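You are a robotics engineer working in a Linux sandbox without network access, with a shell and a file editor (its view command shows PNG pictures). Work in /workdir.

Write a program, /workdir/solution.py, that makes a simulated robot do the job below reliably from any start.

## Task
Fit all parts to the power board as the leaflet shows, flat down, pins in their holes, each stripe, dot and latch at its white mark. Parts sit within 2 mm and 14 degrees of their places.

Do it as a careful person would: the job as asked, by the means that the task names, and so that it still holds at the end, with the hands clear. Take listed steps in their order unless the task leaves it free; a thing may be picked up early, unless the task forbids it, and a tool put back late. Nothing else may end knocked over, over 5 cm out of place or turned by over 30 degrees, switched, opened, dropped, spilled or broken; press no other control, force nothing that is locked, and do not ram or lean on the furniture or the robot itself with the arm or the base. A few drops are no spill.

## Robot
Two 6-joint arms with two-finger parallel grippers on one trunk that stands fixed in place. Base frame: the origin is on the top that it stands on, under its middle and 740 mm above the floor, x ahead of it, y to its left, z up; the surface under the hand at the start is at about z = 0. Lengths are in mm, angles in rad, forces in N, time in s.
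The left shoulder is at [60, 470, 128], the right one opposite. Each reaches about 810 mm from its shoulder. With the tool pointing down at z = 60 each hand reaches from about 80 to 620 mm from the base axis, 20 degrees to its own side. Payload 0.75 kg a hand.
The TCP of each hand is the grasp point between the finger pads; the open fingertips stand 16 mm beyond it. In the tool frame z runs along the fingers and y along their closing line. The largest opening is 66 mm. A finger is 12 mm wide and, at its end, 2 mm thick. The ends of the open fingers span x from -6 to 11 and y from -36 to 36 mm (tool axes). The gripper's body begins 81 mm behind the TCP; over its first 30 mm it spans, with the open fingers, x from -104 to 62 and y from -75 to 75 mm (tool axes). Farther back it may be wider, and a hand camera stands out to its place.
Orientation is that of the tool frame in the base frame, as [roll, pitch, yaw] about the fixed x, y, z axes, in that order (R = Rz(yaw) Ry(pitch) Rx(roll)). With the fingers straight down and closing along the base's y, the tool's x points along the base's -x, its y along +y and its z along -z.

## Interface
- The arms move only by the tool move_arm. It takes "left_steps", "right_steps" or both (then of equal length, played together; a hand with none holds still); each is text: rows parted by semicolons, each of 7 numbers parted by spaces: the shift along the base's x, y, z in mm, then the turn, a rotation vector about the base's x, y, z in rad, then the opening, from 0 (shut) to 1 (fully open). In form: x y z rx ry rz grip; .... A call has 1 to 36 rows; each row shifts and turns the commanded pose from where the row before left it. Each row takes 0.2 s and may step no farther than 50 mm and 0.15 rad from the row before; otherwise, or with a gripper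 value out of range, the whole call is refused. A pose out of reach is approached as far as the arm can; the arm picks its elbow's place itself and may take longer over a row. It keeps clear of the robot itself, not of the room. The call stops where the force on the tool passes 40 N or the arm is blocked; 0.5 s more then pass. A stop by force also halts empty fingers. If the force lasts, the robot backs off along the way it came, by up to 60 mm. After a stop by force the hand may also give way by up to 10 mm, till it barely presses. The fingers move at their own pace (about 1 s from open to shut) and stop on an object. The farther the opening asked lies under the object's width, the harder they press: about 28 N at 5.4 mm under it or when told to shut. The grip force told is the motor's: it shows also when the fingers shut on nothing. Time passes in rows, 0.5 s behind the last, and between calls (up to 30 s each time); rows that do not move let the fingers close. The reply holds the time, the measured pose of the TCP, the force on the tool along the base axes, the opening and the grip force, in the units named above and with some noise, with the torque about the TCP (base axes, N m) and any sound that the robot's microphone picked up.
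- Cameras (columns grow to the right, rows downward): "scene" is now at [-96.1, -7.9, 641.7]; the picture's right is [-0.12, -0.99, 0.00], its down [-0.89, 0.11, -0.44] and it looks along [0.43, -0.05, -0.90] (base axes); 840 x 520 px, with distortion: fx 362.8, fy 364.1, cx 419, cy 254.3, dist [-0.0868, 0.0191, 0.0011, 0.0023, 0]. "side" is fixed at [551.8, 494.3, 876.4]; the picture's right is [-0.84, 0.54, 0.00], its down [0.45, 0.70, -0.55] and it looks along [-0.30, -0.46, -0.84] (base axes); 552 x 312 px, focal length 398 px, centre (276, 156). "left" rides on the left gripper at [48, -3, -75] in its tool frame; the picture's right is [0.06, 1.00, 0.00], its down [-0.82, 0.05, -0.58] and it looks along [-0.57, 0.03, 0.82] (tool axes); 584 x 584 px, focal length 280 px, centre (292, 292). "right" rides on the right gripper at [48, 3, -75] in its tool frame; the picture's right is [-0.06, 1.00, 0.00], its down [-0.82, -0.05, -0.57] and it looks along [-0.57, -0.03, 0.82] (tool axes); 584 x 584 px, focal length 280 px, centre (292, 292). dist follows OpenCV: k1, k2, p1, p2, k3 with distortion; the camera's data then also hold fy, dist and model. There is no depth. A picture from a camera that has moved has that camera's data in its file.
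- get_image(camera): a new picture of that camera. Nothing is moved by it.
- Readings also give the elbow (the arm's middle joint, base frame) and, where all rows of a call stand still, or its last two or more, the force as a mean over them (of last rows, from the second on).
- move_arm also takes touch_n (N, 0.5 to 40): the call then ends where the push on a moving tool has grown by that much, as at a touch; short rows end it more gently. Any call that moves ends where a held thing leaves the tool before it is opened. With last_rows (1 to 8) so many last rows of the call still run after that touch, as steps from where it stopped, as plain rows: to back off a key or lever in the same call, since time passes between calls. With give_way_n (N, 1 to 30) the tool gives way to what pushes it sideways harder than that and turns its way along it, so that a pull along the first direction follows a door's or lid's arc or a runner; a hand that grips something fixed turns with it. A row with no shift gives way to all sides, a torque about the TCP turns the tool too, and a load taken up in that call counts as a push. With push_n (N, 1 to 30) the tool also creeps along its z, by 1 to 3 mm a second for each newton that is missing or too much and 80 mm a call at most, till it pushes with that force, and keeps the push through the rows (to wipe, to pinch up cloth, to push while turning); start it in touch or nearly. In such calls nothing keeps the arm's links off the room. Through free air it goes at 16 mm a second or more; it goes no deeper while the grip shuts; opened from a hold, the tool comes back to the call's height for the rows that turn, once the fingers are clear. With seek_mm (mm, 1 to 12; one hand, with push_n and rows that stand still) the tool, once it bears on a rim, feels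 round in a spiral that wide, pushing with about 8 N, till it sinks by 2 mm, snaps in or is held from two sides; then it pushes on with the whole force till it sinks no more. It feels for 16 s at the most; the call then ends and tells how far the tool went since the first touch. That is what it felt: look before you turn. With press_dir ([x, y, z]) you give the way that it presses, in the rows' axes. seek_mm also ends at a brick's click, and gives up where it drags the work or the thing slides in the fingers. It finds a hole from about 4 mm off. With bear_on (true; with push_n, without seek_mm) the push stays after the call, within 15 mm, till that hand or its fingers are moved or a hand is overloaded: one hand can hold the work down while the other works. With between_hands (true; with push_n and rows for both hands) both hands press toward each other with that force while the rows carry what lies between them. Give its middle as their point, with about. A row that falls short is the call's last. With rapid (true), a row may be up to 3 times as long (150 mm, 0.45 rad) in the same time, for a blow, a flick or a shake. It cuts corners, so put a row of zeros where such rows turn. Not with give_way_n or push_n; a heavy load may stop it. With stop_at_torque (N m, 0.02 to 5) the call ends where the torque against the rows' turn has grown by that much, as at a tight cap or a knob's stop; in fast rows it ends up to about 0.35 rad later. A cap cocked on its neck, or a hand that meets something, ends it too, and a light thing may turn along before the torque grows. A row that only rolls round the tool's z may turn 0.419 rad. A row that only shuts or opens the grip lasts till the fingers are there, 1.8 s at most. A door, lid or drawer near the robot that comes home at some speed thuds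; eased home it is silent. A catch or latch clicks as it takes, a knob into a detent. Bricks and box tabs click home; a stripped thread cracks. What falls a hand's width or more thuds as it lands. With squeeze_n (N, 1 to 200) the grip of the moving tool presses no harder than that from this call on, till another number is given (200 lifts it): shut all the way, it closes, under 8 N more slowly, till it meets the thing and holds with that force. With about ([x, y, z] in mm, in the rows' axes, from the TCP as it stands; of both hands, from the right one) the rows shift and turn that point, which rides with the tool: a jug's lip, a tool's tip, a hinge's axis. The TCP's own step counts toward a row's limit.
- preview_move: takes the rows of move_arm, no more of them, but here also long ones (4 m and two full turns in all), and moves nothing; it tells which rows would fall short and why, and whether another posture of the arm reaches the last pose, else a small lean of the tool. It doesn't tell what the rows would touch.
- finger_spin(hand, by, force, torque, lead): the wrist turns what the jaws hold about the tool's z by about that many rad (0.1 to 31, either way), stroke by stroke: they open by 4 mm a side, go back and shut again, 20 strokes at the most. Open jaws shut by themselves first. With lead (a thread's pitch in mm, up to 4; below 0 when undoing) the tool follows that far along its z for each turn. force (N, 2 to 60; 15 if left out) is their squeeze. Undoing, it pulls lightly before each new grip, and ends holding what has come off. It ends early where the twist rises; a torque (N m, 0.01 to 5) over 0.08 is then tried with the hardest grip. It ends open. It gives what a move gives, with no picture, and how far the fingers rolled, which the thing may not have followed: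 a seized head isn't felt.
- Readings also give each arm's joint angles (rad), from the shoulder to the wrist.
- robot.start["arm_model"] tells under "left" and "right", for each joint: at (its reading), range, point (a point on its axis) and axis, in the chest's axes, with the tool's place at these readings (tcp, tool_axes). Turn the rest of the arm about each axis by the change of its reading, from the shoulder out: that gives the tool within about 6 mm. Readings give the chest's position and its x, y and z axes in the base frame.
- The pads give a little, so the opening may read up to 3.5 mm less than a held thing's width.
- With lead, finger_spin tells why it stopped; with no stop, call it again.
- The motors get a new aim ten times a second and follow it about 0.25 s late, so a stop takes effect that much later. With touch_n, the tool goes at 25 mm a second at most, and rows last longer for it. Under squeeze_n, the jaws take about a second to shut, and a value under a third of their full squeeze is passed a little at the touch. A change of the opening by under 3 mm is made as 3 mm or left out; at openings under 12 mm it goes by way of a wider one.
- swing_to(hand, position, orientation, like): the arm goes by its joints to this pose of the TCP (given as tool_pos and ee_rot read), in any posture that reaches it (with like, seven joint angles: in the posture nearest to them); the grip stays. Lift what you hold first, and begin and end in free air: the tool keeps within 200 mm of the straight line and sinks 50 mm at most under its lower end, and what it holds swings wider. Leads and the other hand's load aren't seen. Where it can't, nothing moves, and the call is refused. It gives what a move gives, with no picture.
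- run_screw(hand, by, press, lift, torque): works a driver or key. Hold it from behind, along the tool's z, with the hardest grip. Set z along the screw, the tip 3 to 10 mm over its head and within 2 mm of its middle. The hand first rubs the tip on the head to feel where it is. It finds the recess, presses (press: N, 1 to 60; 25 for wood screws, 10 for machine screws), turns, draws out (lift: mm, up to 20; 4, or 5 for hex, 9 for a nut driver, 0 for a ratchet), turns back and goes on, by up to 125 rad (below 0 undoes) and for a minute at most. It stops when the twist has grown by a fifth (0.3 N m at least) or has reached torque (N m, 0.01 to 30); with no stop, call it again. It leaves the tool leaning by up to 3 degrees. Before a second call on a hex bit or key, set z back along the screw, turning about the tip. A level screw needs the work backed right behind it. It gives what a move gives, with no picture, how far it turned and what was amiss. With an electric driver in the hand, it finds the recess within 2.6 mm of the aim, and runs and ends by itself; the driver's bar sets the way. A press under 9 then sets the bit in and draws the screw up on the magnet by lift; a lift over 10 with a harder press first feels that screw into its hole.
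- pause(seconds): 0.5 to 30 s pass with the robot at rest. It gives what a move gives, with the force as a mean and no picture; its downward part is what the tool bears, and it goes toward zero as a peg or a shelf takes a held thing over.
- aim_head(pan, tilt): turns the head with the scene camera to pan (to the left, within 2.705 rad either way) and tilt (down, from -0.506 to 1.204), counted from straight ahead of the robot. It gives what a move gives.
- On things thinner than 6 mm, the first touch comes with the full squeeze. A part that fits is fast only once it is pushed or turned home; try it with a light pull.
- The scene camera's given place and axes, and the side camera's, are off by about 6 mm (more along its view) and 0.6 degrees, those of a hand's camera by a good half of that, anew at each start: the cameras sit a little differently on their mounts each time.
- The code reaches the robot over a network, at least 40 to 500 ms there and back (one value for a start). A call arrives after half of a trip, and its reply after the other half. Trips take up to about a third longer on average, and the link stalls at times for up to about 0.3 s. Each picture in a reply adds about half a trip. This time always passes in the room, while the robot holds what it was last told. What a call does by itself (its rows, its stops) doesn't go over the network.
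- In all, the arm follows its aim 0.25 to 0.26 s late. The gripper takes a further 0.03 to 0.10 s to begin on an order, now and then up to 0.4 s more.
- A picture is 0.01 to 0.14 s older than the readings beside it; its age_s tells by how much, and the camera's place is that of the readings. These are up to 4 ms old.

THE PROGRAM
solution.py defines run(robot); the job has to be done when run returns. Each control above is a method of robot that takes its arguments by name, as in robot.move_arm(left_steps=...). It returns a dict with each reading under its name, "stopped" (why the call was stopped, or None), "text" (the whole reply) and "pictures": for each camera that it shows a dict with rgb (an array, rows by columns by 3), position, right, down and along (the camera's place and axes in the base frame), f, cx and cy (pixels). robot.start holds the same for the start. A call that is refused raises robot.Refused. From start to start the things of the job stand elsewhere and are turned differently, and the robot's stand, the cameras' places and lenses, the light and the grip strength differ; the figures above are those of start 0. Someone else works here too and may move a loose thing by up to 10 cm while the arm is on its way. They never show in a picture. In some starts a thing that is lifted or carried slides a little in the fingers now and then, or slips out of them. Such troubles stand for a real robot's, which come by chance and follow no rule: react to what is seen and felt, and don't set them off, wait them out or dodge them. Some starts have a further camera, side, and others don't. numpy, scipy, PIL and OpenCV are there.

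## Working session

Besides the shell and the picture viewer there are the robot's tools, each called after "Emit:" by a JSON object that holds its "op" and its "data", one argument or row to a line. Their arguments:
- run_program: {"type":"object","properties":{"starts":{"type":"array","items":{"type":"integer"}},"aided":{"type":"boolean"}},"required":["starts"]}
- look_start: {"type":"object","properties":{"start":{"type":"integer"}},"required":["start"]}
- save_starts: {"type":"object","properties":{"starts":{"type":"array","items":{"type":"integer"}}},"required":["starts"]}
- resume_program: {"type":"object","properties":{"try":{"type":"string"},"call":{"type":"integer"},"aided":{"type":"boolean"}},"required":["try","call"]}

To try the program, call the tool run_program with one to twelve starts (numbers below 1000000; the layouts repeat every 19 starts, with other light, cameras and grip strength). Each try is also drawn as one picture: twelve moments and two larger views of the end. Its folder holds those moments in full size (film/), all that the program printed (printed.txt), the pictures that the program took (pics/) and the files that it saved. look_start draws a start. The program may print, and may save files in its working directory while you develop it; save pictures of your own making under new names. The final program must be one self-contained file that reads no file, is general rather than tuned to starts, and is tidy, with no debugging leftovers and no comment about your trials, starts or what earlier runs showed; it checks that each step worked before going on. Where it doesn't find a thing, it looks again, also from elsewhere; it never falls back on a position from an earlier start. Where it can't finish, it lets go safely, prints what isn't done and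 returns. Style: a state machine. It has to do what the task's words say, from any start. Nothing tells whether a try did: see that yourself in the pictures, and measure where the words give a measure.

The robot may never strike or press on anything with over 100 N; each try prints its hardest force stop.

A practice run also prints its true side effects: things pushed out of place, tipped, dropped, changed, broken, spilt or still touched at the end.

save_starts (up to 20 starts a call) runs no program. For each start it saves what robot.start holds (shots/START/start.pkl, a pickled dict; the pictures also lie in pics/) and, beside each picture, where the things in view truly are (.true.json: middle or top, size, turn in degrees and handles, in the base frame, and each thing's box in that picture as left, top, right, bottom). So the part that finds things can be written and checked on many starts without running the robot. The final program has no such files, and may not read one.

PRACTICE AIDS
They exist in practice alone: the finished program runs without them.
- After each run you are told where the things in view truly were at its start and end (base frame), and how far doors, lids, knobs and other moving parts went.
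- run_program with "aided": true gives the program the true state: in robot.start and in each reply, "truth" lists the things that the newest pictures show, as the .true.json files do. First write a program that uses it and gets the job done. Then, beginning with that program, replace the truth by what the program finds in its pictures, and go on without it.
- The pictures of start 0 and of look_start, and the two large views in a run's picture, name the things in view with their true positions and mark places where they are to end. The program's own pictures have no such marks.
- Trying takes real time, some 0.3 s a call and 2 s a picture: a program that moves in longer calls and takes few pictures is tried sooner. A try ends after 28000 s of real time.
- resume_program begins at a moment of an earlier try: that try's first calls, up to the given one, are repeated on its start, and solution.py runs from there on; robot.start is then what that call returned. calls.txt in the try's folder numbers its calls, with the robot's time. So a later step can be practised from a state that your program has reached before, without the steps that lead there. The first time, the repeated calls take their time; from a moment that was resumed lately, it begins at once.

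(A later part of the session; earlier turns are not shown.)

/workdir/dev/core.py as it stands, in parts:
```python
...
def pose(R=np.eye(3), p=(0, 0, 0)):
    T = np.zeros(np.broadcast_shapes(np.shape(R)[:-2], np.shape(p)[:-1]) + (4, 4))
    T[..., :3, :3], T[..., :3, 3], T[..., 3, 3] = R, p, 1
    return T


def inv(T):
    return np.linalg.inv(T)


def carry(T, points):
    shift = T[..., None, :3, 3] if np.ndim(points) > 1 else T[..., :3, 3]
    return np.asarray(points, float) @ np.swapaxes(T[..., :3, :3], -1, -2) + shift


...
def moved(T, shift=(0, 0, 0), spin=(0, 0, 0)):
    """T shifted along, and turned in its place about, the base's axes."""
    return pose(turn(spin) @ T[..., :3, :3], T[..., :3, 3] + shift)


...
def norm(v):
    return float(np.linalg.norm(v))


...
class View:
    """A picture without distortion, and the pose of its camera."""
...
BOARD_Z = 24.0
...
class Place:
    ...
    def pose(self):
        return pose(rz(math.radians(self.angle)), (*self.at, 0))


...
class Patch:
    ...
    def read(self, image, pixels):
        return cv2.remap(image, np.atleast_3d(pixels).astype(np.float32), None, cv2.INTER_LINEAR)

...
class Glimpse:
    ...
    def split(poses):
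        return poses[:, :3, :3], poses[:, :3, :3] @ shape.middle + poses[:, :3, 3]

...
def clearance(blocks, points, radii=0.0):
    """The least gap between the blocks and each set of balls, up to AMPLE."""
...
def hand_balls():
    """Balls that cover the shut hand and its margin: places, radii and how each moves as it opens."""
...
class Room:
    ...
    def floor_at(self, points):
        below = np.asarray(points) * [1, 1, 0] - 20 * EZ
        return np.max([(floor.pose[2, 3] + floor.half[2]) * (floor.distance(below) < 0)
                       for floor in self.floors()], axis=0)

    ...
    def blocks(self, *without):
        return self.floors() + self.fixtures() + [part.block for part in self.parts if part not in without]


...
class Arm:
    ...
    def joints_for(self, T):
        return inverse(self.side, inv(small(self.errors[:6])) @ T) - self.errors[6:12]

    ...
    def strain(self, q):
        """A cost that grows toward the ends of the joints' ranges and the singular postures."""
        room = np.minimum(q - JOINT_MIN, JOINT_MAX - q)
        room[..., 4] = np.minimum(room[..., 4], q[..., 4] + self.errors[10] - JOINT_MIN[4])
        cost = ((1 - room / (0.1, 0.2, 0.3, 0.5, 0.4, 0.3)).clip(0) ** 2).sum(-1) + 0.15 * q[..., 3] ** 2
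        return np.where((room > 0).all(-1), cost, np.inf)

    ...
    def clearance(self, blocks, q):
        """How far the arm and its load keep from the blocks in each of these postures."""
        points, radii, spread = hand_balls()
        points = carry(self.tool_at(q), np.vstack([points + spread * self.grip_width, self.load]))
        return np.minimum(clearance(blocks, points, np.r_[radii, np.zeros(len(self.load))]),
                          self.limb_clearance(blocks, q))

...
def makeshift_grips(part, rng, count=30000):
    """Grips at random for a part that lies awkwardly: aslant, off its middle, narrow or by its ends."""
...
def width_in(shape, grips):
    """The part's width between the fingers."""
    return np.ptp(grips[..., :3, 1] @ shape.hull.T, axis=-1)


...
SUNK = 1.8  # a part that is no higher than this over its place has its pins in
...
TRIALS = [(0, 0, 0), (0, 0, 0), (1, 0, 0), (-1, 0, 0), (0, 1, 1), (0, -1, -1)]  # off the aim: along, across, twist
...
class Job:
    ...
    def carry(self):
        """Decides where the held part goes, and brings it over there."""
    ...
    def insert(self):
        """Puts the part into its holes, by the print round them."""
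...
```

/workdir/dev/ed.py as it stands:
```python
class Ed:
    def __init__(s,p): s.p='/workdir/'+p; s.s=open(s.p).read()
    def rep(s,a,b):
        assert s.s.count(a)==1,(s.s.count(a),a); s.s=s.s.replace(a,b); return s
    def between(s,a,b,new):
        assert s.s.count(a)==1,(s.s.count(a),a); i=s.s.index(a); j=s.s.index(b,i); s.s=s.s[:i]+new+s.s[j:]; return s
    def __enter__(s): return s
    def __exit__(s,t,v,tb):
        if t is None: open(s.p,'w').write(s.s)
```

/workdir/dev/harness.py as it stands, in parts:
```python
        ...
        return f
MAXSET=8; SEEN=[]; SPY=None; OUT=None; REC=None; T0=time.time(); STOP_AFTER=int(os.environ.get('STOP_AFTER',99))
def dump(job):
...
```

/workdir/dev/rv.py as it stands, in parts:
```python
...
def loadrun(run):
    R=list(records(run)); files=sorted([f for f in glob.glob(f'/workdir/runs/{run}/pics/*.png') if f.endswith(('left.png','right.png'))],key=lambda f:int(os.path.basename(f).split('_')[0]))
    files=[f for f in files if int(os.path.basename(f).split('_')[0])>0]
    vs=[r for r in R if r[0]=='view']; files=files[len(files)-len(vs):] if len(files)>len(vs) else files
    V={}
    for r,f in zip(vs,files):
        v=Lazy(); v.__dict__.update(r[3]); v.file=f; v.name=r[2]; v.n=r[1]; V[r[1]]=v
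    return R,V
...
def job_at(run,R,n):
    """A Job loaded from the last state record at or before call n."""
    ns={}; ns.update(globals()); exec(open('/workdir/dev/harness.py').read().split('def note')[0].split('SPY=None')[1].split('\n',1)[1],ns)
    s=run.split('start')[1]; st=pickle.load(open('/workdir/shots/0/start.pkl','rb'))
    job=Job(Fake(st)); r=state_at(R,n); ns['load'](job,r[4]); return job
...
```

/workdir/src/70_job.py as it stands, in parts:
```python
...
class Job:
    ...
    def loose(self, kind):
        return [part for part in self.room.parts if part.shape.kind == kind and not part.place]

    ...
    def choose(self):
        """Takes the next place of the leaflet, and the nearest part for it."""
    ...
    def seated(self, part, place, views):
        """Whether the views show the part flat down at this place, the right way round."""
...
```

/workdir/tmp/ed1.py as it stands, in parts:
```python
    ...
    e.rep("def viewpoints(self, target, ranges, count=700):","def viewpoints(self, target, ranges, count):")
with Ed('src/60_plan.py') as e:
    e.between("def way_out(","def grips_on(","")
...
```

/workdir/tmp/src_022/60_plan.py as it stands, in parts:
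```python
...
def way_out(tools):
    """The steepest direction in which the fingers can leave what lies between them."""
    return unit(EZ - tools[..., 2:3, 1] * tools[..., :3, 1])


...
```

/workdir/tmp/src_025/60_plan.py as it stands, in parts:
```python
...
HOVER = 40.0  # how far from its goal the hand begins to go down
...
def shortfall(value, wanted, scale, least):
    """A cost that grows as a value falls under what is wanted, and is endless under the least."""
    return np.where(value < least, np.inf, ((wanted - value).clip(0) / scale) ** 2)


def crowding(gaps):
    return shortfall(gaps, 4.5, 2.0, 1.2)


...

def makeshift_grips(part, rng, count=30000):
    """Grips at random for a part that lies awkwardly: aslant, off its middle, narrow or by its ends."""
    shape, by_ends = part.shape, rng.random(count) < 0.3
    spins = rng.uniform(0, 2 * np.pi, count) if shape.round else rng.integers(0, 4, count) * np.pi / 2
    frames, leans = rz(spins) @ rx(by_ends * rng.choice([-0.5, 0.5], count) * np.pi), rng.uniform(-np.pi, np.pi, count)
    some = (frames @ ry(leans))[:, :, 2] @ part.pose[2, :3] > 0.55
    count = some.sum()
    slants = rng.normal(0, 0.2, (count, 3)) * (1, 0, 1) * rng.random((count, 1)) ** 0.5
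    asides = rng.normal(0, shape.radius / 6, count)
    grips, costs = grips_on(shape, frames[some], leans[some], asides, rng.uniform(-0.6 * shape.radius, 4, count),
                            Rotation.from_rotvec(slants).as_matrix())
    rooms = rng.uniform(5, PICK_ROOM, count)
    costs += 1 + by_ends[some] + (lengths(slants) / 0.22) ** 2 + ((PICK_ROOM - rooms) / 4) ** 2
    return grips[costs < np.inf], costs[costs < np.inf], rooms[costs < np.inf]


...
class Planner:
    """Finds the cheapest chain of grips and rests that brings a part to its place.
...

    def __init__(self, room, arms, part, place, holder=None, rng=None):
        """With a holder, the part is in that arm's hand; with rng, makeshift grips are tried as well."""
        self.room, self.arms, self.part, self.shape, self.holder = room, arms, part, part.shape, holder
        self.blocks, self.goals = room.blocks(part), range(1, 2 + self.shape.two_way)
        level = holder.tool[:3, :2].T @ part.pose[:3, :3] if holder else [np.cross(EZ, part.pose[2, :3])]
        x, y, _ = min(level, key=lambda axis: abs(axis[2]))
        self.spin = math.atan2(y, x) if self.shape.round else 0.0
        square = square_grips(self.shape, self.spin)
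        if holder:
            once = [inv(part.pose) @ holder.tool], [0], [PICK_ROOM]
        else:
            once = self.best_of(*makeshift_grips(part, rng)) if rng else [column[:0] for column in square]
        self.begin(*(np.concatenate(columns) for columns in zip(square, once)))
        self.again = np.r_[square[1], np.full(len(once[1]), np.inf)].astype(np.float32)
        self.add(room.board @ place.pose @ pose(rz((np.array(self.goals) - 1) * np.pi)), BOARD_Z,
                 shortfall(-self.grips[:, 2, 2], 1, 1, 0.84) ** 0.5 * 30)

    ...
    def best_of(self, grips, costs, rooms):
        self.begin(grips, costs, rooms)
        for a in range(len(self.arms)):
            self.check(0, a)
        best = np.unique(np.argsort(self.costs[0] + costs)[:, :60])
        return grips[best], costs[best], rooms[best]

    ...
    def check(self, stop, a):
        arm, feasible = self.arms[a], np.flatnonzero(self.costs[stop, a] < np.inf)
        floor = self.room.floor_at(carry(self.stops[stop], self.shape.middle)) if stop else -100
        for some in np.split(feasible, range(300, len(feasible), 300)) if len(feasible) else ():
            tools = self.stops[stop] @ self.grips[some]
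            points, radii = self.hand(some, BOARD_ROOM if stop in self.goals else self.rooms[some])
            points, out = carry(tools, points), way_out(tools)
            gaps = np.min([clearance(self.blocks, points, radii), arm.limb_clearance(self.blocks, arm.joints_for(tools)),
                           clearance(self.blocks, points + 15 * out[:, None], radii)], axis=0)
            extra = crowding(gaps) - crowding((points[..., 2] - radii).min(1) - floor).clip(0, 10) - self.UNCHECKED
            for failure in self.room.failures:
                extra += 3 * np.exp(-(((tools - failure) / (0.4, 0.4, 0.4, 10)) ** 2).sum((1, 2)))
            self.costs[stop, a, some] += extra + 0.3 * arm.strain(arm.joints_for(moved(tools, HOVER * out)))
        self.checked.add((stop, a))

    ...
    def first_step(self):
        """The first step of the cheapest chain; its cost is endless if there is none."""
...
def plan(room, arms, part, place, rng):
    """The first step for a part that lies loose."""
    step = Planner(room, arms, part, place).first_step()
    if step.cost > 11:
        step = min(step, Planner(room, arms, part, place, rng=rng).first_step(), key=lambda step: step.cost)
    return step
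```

```bash
cd /workdir/dev; export PYTHONPATH=.:$PYTHONPATH
grep -v -E " hold| miss| board| sight| lifted| opened| draw" ../runs/025_start39/out.txt | awk '$1>=660' | cut -c1-200 | head -70; grep -h "no way to grip" ../runs/02[2-5]*/out.txt | wc -l;  grep -c "no way to grip" ../runs/02[2-5]*/out.txt
```

```text
665 == lift T2 t=1260 cpu=71 real=3181
667   slip? q 4.1 [-0.1 -0.1 -0.2  2.6  7.2 -0.6] 
667 == carry T2 t=1261 cpu=71 real=3185
667 carry cost 0.1 final [316.2  19.4  24. ]
668 == insert T2 t=1263 cpu=72 real=3187
678 in after 0 top 3.0 [-2.4 -0.1 -0.3]
683 == check T2 t=1280 cpu=72 real=3224
686 CHECK T2 q 4.1 tight 4.1 [-0.4 -0.2  0.   0.   0.   0. ] [-0.4 -0.2  0.1  0.2  0.6 -0. ]
686 == choose T2 t=1284 cpu=72 real=3230
686 == resurvey C2 t=1284 cpu=72 real=3230
715 station moved [-1.7  0.3  0.5]
717 == survey C2 t=1324 cpu=74 real=3278
717 slits [-0.8  0.5] 0.21 0.49
717 slits [ 0.6 -0.1] 0.14 0.59
717 == choose C2 t=1324 cpu=75 real=3279
717 == examine C2 t=1324 cpu=75 real=3279
723 examined small capacitor q 3.7 tilt 92 [ 501.7 -111.2   14.2] moved [-0.4  0.  -0.2] 4
723 == grasp C2 t=1337 cpu=78 real=3296
723 plan right cost 11.1 rest 0 open 37.1 closing [-0.1  0.   1. ] tilt 5
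731  arrived [0.1 0.3 1.4] [ 0.1 -0.4 -0.4] dz -1.4 [14.3 12.7  0.5]
733  shut 24.5 of 26.0 25.4
734 == lift C2 t=1356 cpu=79 real=3317
736   slip? q 3.5 [-0.8 -0.5  1.9  0.7 -4.9 -2.2] 
736 == carry C2 t=1358 cpu=79 real=3321
736 carry cost 8.9 rest 0 [ 260.2 -244.2   20.3]
737 == set_down C2 t=1362 cpu=79 real=3325
742  down [ 0.3 -1.6  0.1  0.1  1.3 -0.5] [2.1 1.3 8. ]
746 == choose C2 t=1371 cpu=79 real=3340
746 == examine C2 t=1371 cpu=79 real=3340
752 examined small capacitor q 3.7 tilt 90 [ 258.4 -234.3   20.7] moved [1.  0.3 0.2] 14
752 == grasp C2 t=1380 cpu=80 real=3350
752 plan right cost 5.5 rest 1 open 23.6 closing [-0.9  0.5  0. ] tilt 46
758  arrived [0.  0.1 0.3] [ 0.  -0.2 -0.1] dz -0.2 [0.7 1.6 3.1]
760  shut 11.6 of 12.6 25.3
761 == lift C2 t=1391 cpu=80 real=3365
763   slip? q 3.5 [-0.9  0.   0.5 -0.2 -1.1 -0.1] 
763 == carry C2 t=1393 cpu=80 real=3368
763 carry cost 3.5 rest 1 [ 273.6 -327.8   14. ]
764 == stand C2 t=1397 cpu=81 real=3373
772 in after 0 top 3.0 [0. 0. 0.]
777 == choose C2 t=1410 cpu=81 real=3401
777 == examine C2 t=1410 cpu=81 real=3401
783 examined small capacitor q 3.4 tilt 1 [ 274.3 -328.    23.9] moved [0.5 0.5 0.1] 2
783 == grasp C2 t=1418 cpu=82 real=3410
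783 plan right cost 0.0 final open 23.6 closing [-0.3  1.   0. ] tilt 1
789  arrived [ 0.1  0.3 -0.2] [0.  0.1 0.1] dz 0.3 [0.6 0.1 4.1]
791  shut 11.6 of 12.6 24.8
792 == lift C2 t=1428 cpu=82 real=3424
794   slip? q 4.6 [ 0.3 -0.  -1.1  0.7 -1.8  0.6] 
794 == carry C2 t=1429 cpu=82 real=3426
794 carry cost 0.0 final [ 412.  -105.9   24. ]
795 == insert C2 t=1432 cpu=82 real=3429
803 in after 0 top 3.0 [0. 0. 0.]
808 == check C2 t=1445 cpu=82 real=3458
811 CHECK C2 q 2.2 tight 2.2 [-0.4  0.5 -0.  -0.  -0.  -0.2] [-0.3  0.3 -1.   0.4 -0.6  0.7]
811 == choose C2 t=1449 cpu=83 real=3464
811 == examine C3 t=1449 cpu=83 real=3464
817 examined small capacitor q 4.5 tilt 90 [ 523.2 -316.1    6.4] moved [ 3.5  8.7 -4.8] 49
817 == grasp C3 t=1459 cpu=85 real=3476
817 SETBACK grasp no way to grip it
817 == recover C3 t=1459 cpu=86 real=3477
818 == choose C3 t=1463 cpu=86 real=3480
818 == examine C3 t=1463 cpu=86 real=3480
824 examined small capacitor q 4.5 tilt 89 [ 523.4 -316.2    6.9] moved [ 0.2 -0.1  0.4] 3
824 == grasp C3 t=1474 cpu=87 real=3493
824 SETBACK grasp no way to grip it
824 == recover C3 t=1474 cpu=88 real=3494
825 == choose C3 t=1477 cpu=88 real=3496
825 == examine C3 t=1477 cpu=88 real=3496
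831 examined small capacitor q 4.3 tilt 88 [ 523.7 -316.2    6.7] moved [ 0.3 -0.  -0.1] 3
12
../runs/022_start19/out.txt:0
../runs/022_start20/out.txt:0
../runs/022_start21/out.txt:0
../runs/022_start22/out.txt:0
../runs/022_start23/out.txt:0
../runs/022_start24/out.txt:0
../runs/022_start27/out.txt:0
../runs/022_start37/out.txt:0
../runs/023_start27/out.txt:0
../runs/025_start38/out.txt:0
../runs/025_start39/out.txt:8
../runs/025_start40/out.txt:0
../runs/025_start41/out.txt:0
../runs/025_start42/out.txt:0
../runs/025_start43/out.txt:0
../runs/025_start44/out.txt:0
../runs/025_start45/out.txt:0
../runs/025_start46/out.txt:4
../runs/025_start47/out.txt:0
../runs/025_start48/out.txt:0
../runs/025_start49/out.txt:0
```

```bash
cd /workdir/dev; export PYTHONPATH=.:$PYTHONPATH; grep -B3 "no way to grip" ../runs/025_start46/out.txt | grep -v "==" | cut -c1-150; python3 rv.py 025_start39 full 813 815 817; cp ../tmp/a.png ../tmp/b.png; python3 rv.py 025_start46 full 1567 1569 1571; python3 -c "
import cv2,numpy as np
cv2.imwrite('/workdir/tmp/a.png',cv2.resize(np.vstack([cv2.imread('/workdir/tmp/b.png'),cv2.imread('/workdir/tmp/a.png')]),None,fx=.75,fy=.75,interpolation=cv2.INTER_AREA))"
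```

```text
1571 examined small capacitor q 3.7 tilt 87 [ 467.2 -335.1    7. ] moved [-0.4 -2.1 -3. ] 37
1571 SETBACK grasp no way to grip it
--
1578 examined small capacitor q 3.3 tilt 88 [ 467.  -335.1    6.1] moved [-0.2 -0.  -0.9] 27
1578 SETBACK grasp no way to grip it
--
1585 examined small capacitor q 3.5 tilt 87 [ 466.9 -335.2    6. ] moved [-0.1 -0.  -0.1] 32
1585 SETBACK grasp no way to grip it
--
1592 examined small capacitor q 3.5 tilt 87 [ 467.  -335.1    6.4] moved [0.1 0.  0.4] 7
1592 SETBACK grasp no way to grip it
```

View /workdir/tmp/a.png

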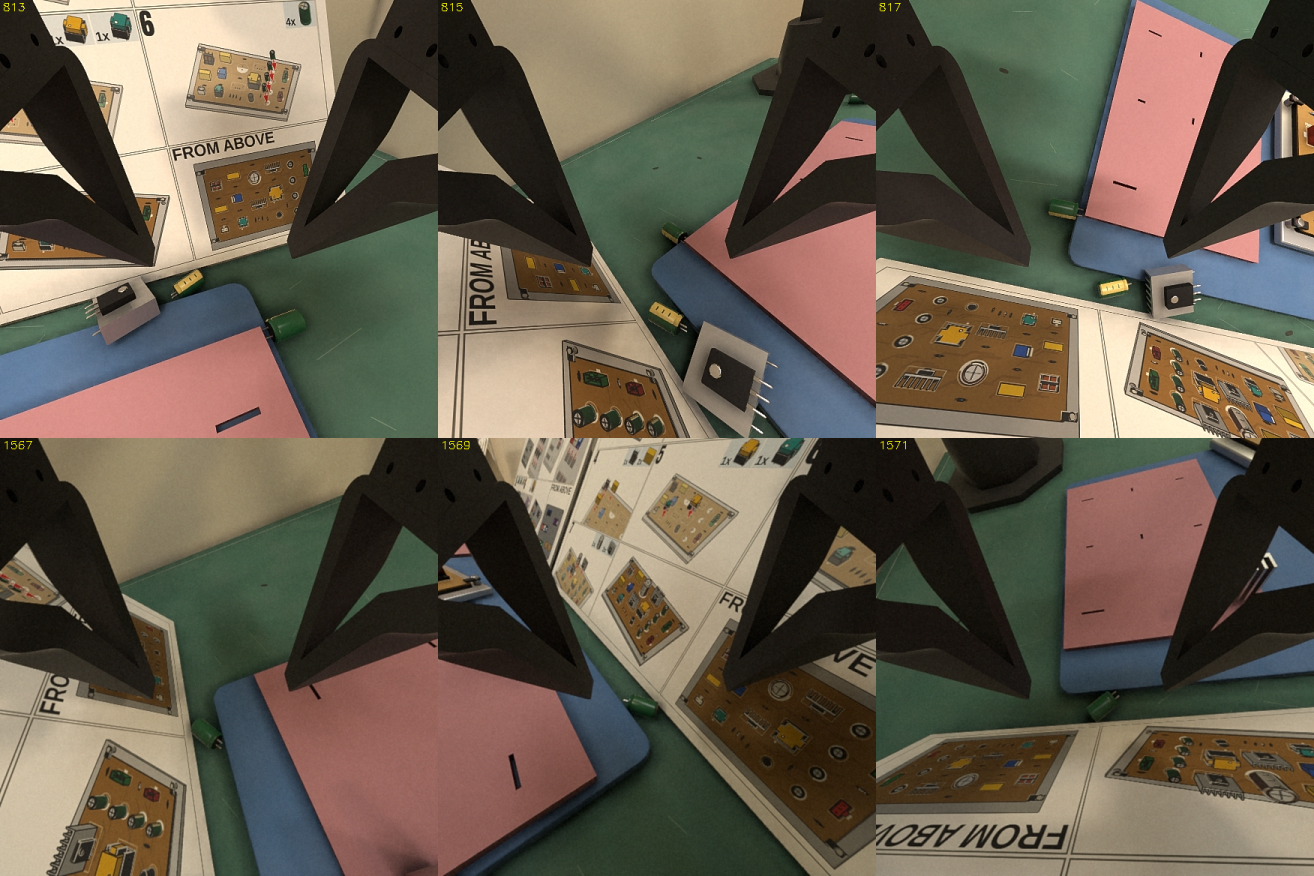

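```bash
cd /workdir/dev; export PYTHONPATH=.:$PYTHONPATH; cat > ../tmp/d1.py <<'E'
from rv import *
import core
for run,n in(('025_start39',817),('025_start46',1571)):
    R,V=loadrun(run); job=job_at(run,R,n); r=[r for r in R if r[0]=='state' and r[1]==n and r[3]=='grasp'][0]
    ns={}; ns.update(globals()); exec(open('/workdir/dev/harness.py').read().split('def note')[0].split('SPY=None')[1].split('\n',1)[1],ns); ns['load'](job,r[4])
    part=job.part; room=job.room; blocks=room.blocks(part); arm=job.arms[1]
    print(run,'in station',carry(inv(room.station),part.middle),'axis',room.station[:3,:3].T@part.pose[:3,2],'bench',carry(inv(room.bench),part.middle))
    g,c,rooms=makeshift_grips(part,job.rng,120000); w=width_in(part.shape,g); tools=part.pose@g
    st=arm.strain(arm.joints_for(tools)); ok=np.isfinite(st)&(-tools[:,2,2]>.55); g,c,rooms,w,tools,st=g[ok],c[ok],rooms[ok],w[ok],tools[ok],st[ok]
    p,ra,sp=hand_balls(); gaps=[]
    for k in range(0,len(g),500):
        pts=carry(tools[k:k+500],p+sp*(w+rooms)[k:k+500,None,None]); gaps.append(np.array([clearance([b],pts,ra) for b in blocks]).T)
    gaps=np.vstack(gaps); m=gaps.min(1); print(len(g),[(t,(m>t).sum()) for t in(1.2,0,-1,-2.5)])
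    for k in np.argsort(-m)[:8]: print('  gap %.1f'%m[k],'blk',np.argsort(gaps[k])[:3],np.sort(gaps[k])[:3],'cost %.1f strain %.1f room %.1f'%(c[k],st[k],rooms[k]),'closing',g[k,:3,1],'down',tools[k,:3,2],'tipz %.1f'%carry(tools[k],(2.5,0,16))[2])
E
python3 ../tmp/d1.py
```

```text
025_start39 in station [ 160.21 -279.32    6.44] axis [ 0.38 -0.93  0.  ] bench [ 160.98 -277.65    6.44]
5598 [(1.2, np.int64(0)), (0, np.int64(1)), (-1, np.int64(13)), (-2.5, np.int64(141))]
  gap 0.3 blk [ 1 23  0] [0.25 0.48 2.02] cost 9.3 strain 1.2 room 5.3 closing [ 0.25 -0.13  0.96] down [ 0.56  0.39 -0.72] tipz 10.3
  gap -0.1 blk [ 5 23  0] [-0.07  0.38  4.23] cost 8.2 strain 1.0 room 5.6 closing [ 0.23 -0.23  0.95] down [ 0.03  0.27 -0.96] tipz 9.3
  gap -0.3 blk [23  5  0] [-0.33  0.16  0.51] cost 6.9 strain 0.2 room 9.3 closing [ 0.31 -0.1   0.95] down [ 0.39  0.44 -0.81] tipz 9.5
  gap -0.4 blk [23  0  1] [-0.4   0.55  0.55] cost 5.5 strain 0.1 room 6.0 closing [ 0.24 -0.02  0.97] down [ 0.34  0.38 -0.86] tipz 7.3
  gap -0.4 blk [23  0  1] [-0.43  1.21  1.62] cost 5.4 strain 0.0 room 6.7 closing [ 0.22 -0.13  0.97] down [ 0.31  0.33 -0.89] tipz 7.8
  gap -0.5 blk [23  1  5] [-0.45  0.31  0.8 ] cost 5.3 strain 0.6 room 6.3 closing [-0.23 -0.05 -0.97] down [ 0.51  0.45 -0.73] tipz 8.5
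  gap -0.5 blk [23  0  1] [-0.49  0.05  0.38] cost 7.2 strain 0.0 room 6.8 closing [ 0.23 -0.08  0.97] down [ 0.2   0.32 -0.92] tipz 6.1
  gap -0.5 blk [23  0  5] [-0.54 -0.36 -0.28] cost 4.6 strain 0.5 room 6.4 closing [-0.22  0.08 -0.97] down [ 0.45  0.38 -0.81] tipz 6.9
025_start46 in station [ 160.78 -286.52    6.98] axis [ 0.59 -0.81  0.06] bench [ 160.78 -286.52    6.98]
7019 [(1.2, np.int64(0)), (0, np.int64(18)), (-1, np.int64(71)), (-2.5, np.int64(350))]
  gap 1.1 blk [5 1 0] [1.13 2.34 2.92] cost 7.5 strain 0.1 room 6.9 closing [ 0.09 -0.27 -0.96] down [ 0.2   0.36 -0.91] tipz 8.8
  gap 1.1 blk [1 5 0] [1.12 1.58 7.  ] cost 6.5 strain 0.7 room 5.6 closing [0.12 0.21 0.97] down [ 0.1   0.11 -0.99] tipz 8.9
  gap 0.9 blk [1 5 0] [0.9  1.52 5.21] cost 6.9 strain 0.4 room 5.5 closing [-0.01  0.19  0.98] down [ 0.39  0.34 -0.85] tipz 10.0
  gap 0.7 blk [1 5 0] [0.74 1.2  8.74] cost 5.0 strain 0.4 room 9.2 closing [0.06 0.1  0.99] down [ 0.13  0.07 -0.99] tipz 9.6
  gap 0.6 blk [1 5 0] [0.6  1.28 6.64] cost 6.6 strain 0.0 room 5.9 closing [-0.02  0.13  0.99] down [ 0.19  0.19 -0.96] tipz 9.1
  gap 0.4 blk [1 5 0] [0.45 0.5  0.92] cost 6.8 strain 0.1 room 9.9 closing [-0.92 -0.27 -0.29] down [ 0.36 -0.53 -0.77] tipz 8.2
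  gap 0.4 blk [1 5 0] [0.45 1.53 4.87] cost 6.3 strain 0.3 room 6.2 closing [-0.03  0.18  0.98] down [ 0.38  0.34 -0.86] tipz 9.5
  gap 0.4 blk [1 5 0] [0.36 4.82 6.49] cost 7.1 strain 0.8 room 9.6 closing [-0.27 -0.17 -0.95] down [ 0.5   0.11 -0.86] tipz 10.4
```

```bash
cd /workdir; python3 - <<'E'
import sys; sys.path.insert(0,'dev')
from ed import Ed
with Ed('src/60_plan.py') as e:
    e.rep('''def crowding(gaps):
    return shortfall(gaps, 4.5, 2.0, 1.2)
''','''def crowding(gaps, may_brush=False):
    """The cost of the hand's passing things so closely."""
    return shortfall(gaps, 4.5, 2.0, -2.5 if may_brush else 1.2) + 8 * (gaps < 1.2) + 3 * (1.2 - gaps).clip(0)
''')
    e.rep("def makeshift_grips(part, rng, count=30000):","def makeshift_grips(part, rng, count):")
    e.rep("holder=None, rng=None):","holder=None, makeshift=None):")
    e.rep("with rng, makeshift grips are tried as well.","makeshift grips are tried for the first step.")
    e.rep("self.best_of(*makeshift_grips(part, rng)) if rng else","self.best_of(*makeshift) if makeshift else")
    e.rep("extra = crowding(gaps) - crowding(","extra = crowding(gaps, not stop) - crowding(")
    e.between("    if step.cost > 11:","    return step\n" ,'''    for bearable, count in ((11, 30000), (24, 150000)):
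        if step.cost > bearable:
            other = Planner(room, arms, part, place, makeshift=makeshift_grips(part, rng, count)).first_step()
            step = min(step, other, key=lambda step: step.cost)
''')
E
tail -12 src/60_plan.py; cd dev; export PYTHONPATH=.:$PYTHONPATH; python3 build.py; cat > ../tmp/d2.py <<'E'
from rv import *
for run,n in(('025_start39',817),('025_start46',1571)):
    R,V=loadrun(run); job=job_at(run,R,n); r=[r for r in R if r[0]=='state' and r[1]==n and r[3]=='grasp'][0]
    ns={}; ns.update(globals()); exec(open('/workdir/dev/harness.py').read().split('def note')[0].split('SPY=None')[1].split('\n',1)[1],ns); ns['load'](job,r[4])
    for k in range(3):
        t=time.process_time(); s=plan(job.room,job.arms,job.part,job.place,job.rng); T=job.part.pose@s.grip; a=s.arm; a.grip=a.opening=s.opening
        print(run,'%.1f'%s.cost,'open %.1f'%s.opening,s.grip[:3,1],T[:3,2],'clear %.1f'%a.clearance(job.room.blocks(job.part),a.joints_for(T)),'hover %.1f'%a.clearance(job.room.blocks(),a.joints_for(moved(T,HOVER*way_out(T)))),'%.0fs'%(time.process_time()-t)); job.room.failures.append(T)
E
python3 ../tmp/d2.py
```

```text
        stop, a, g = links[1]
        return Step(self.arms[a], self.grips[g], self.widths[g] + self.rooms[g], self.stops[stop], stop in self.goals, cost)


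def plan(room, arms, part, place, rng):
    """The first step for a part that lies loose."""
    step = Planner(room, arms, part, place).first_step()
    for bearable, count in ((11, 30000), (24, 150000)):
        if step.cost > bearable:
            other = Planner(room, arms, part, place, makeshift=makeshift_grips(part, rng, count)).first_step()
            step = min(step, other, key=lambda step: step.cost)
    return step
2517 lines
025_start39 32.7 open 31.5 [ 0.26 -0.07  0.96] [ 0.51  0.42 -0.75] clear 0.5 hover 15.0 3s
025_start39 32.0 open 31.0 [-0.2   0.05 -0.98] [ 0.19  0.28 -0.94] clear 0.0 hover 15.0 3s
025_start39 32.0 open 31.4 [ 0.27 -0.13  0.95] [ 0.16  0.35 -0.93] clear 0.5 hover 15.0 3s
025_start46 19.9 open 35.9 [-0.44 -0.31 -0.84] [ 0.35  0.01 -0.94] clear 2.0 hover 15.0 3s
025_start46 18.9 open 34.8 [-0.28 -0.15 -0.95] [ 0.18 -0.02 -0.98] clear 1.4 hover 15.0 1s
025_start46 21.2 open 35.4 [0.43 0.03 0.9 ] [ 0.1  -0.23 -0.97] clear 1.4 hover 15.0 1s
```

```bash
cd /workdir; for r in runs/02[0-5]_*; do echo -n "$r: "; grep " == " $r/out.txt | sed -n '1p;$p' | tr '\n' ' ' | cut -c1-150; echo; done; python3 -m pyflakes dev/core.py 2>&1 | head; grep -n "def feed" -A32 src/70_job.py
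```

```text
runs/020_start2: 104 == grasp CN2 t=184 cpu=2 real=2 165 == grasp CN3 t=313 cpu=5 real=142 

runs/021_start0: 
runs/021_start18: 
runs/021_start4: 
runs/022_start19: 0 == prepare  t=0 cpu=1 real=0 378 == stand CN3 t=630 cpu=112 real=975 

runs/022_start20: 0 == prepare  t=0 cpu=0 real=0 834 == draw_out T2 t=1117 cpu=96 real=1987 

runs/022_start21: 0 == prepare  t=0 cpu=1 real=0 697 == draw_out T2 t=1210 cpu=92 real=2115 

runs/022_start22: 0 == prepare  t=0 cpu=1 real=0 850 == insert C2 t=1391 cpu=103 real=2691 

runs/022_start23: 0 == prepare  t=0 cpu=1 real=0 1116 == lift C1 t=1776 cpu=137 real=2697 

runs/022_start24: 0 == prepare  t=0 cpu=1 real=0 864 == carry CX2 t=1373 cpu=156 real=1952 

runs/022_start27: 0 == prepare  t=0 cpu=1 real=0 1034 == insert T1 t=1667 cpu=115 real=2687 

runs/022_start37: 0 == prepare  t=0 cpu=1 real=0 385 == search CN3 t=650 cpu=228 real=1033 

runs/023_start27: 249 == stand CN3 t=414 cpu=2 real=537 249 == stand CN3 t=414 cpu=2 real=537 

runs/024_start0: 
runs/025_start38: 0 == prepare  t=0 cpu=1 real=0 228 == calibrate  t=266 cpu=31 real=533 

runs/025_start39: 0 == prepare  t=0 cpu=1 real=0 866 == grasp C3 t=1562 cpu=102 real=3590 

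runs/025_start40: 0 == prepare  t=0 cpu=1 real=0 1566 == insert L2 t=2918 cpu=162 real=5808 

runs/025_start41: 0 == prepare  t=0 cpu=1 real=0 572 == stand L2 t=751 cpu=68 real=1728 

runs/025_start42: 0 == prepare  t=0 cpu=1 real=0 1930 == finish C3 t=3008 cpu=176 real=5385 

runs/025_start43: 0 == prepare  t=0 cpu=1 real=0 1710 == finish Q1 t=3153 cpu=172 real=5183 

runs/025_start44: 0 == prepare  t=0 cpu=1 real=0 1526 == insert C2 t=2246 cpu=126 real=4990 

runs/025_start45: 0 == prepare  t=0 cpu=1 real=0 1725 == insert C2 t=2830 cpu=167 real=5946 

runs/025_start46: 0 == prepare  t=0 cpu=1 real=0 2171 == insert C4 t=3120 cpu=188 real=5962 

runs/025_start47: 0 == prepare  t=0 cpu=1 real=0 1577 == search Q1 t=2726 cpu=193 real=4702 

runs/025_start48: 0 == prepare  t=0 cpu=1 real=0 228 == calibrate  t=258 cpu=32 real=488 

runs/025_start49: 0 == prepare  t=0 cpu=1 real=0 1683 == draw_out C3 t=2833 cpu=159 real=5996 

python3.13: No module named pyflakes
444:    def feed(self, aim):
445-        """Sets the part's pins on their holes, slides them over these till they drop in, and pushes it home.
446-
447-        Later trials begin a little off the aim."""
448-        arm, shape = self.arm, self.part.shape
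449-        for along, across, twist in TRIALS:
450-            turn = pose(rz(0.6 * twist * shape.round / norm(PINS[shape.kind][0])))
451-            arm.line(moved(aim(turn)[0], 17 * EZ))
452-            sight = unit(self.part.middle - carry(arm.tool, arm.mount[:3, 3]))
453-            aside = 1.5 * rz(math.atan2(sight[1], sight[0])) @ (along, across, 0)
454-            for height in (8, 2):
455-                arm.nudge(aim(turn)[1] + height * EZ + aside)
456-            way, lag = self.touch_down(lambda: aim(turn)[1]), np.zeros(3)
457-            if -way[2] > SUNK:
458-                deeper = sight * np.clip(0.7 * (way[2] + PIN_LENGTH - 0.3) / sight[2], -2.5, 2.5) * (-way[2] > 3)
459-                self.hold = inv(arm.tool) @ moved(arm.tool @ self.hold, deeper)
460-                shift, start = way - deeper + 2.2 * unit((way - deeper) * (1, 1, 0)), arm.tool
461-                arm.press(1.5, shift)
462-                way, lag = aim(turn)[1], shift - gap(arm.tool, start)[:3]
463-            if -way[2] < SUNK:
464-                note('in after', along, across, lag) #D
465-                return arm.play([np.r_[-0.15 * lag[:2], 0, 0, 0, 0]] * 4, push_n=7, press_dir=[0, 0, -1])
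466-            note('trial failed') #D
467-            arm.feel()
468-            arm.line(moved(arm.tool, 30 * EZ))
469-        self.shaken |= not self.step.final
470-        raise Setback('the pins did not drop in')
471-
472-    def stand(self):
473-        """Stands the part in a slit of the foam, so that it can be taken from above."""
474-        self.feed(lambda turn: self.way_to(self.step.end @ turn, self.arm.look()))
475-        self.let_go(PICK_ROOM)
476-        self.setbacks[self.place] += 0.5grep: runs/021_start0/out.txt: No such file or directory
grep: runs/021_start18/out.txt: No such file or directory
grep: runs/021_start4/out.txt: No such file or directory
grep: runs/024_start0/out.txt: No such file or directory
```

```bash
cd /workdir; python3 - <<'E'
import sys; sys.path.insert(0,'dev')
from ed import Ed
with Ed('src/70_job.py') as e:
    e.between("        self.part = min(self.loose(kind) or doubtful","        return self.examine if self.part",'''
        def dislike(part):
            off_board = self.room.floor_at(part.middle) < BOARD_Z
            return norm(part.middle - seat) - 300 * part.named + 150 * part.troubles * off_board

        self.part = min(self.loose(kind) or doubtful, key=dislike, default=None)
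''')
E
sed -i 's/MAXSET=8/MAXSET=12/' dev/harness.py; dev/go.sh 99 7500; cd dev; export PYTHONPATH=.:$PYTHONPATH; cat > ../tmp/e1.py <<'E'
from rv import *
run='025_start42'; R,V=loadrun(run); n=[r[1] for r in R if r[0]=='fit' and r[2]=='CHECK'][-30]; job=job_at(run,R,n); ns=[k for k in sorted(V) if k<=n][-3:]
print(job.place.label, job.seated(job.part,job.place,[V[k] for k in ns]), job.choose())
E
python3 ../tmp/e1.py
```

```text
2576 lines
Q1 True <bound method Job.review of <core.Job object at 0x7f4a7105a660>>
```

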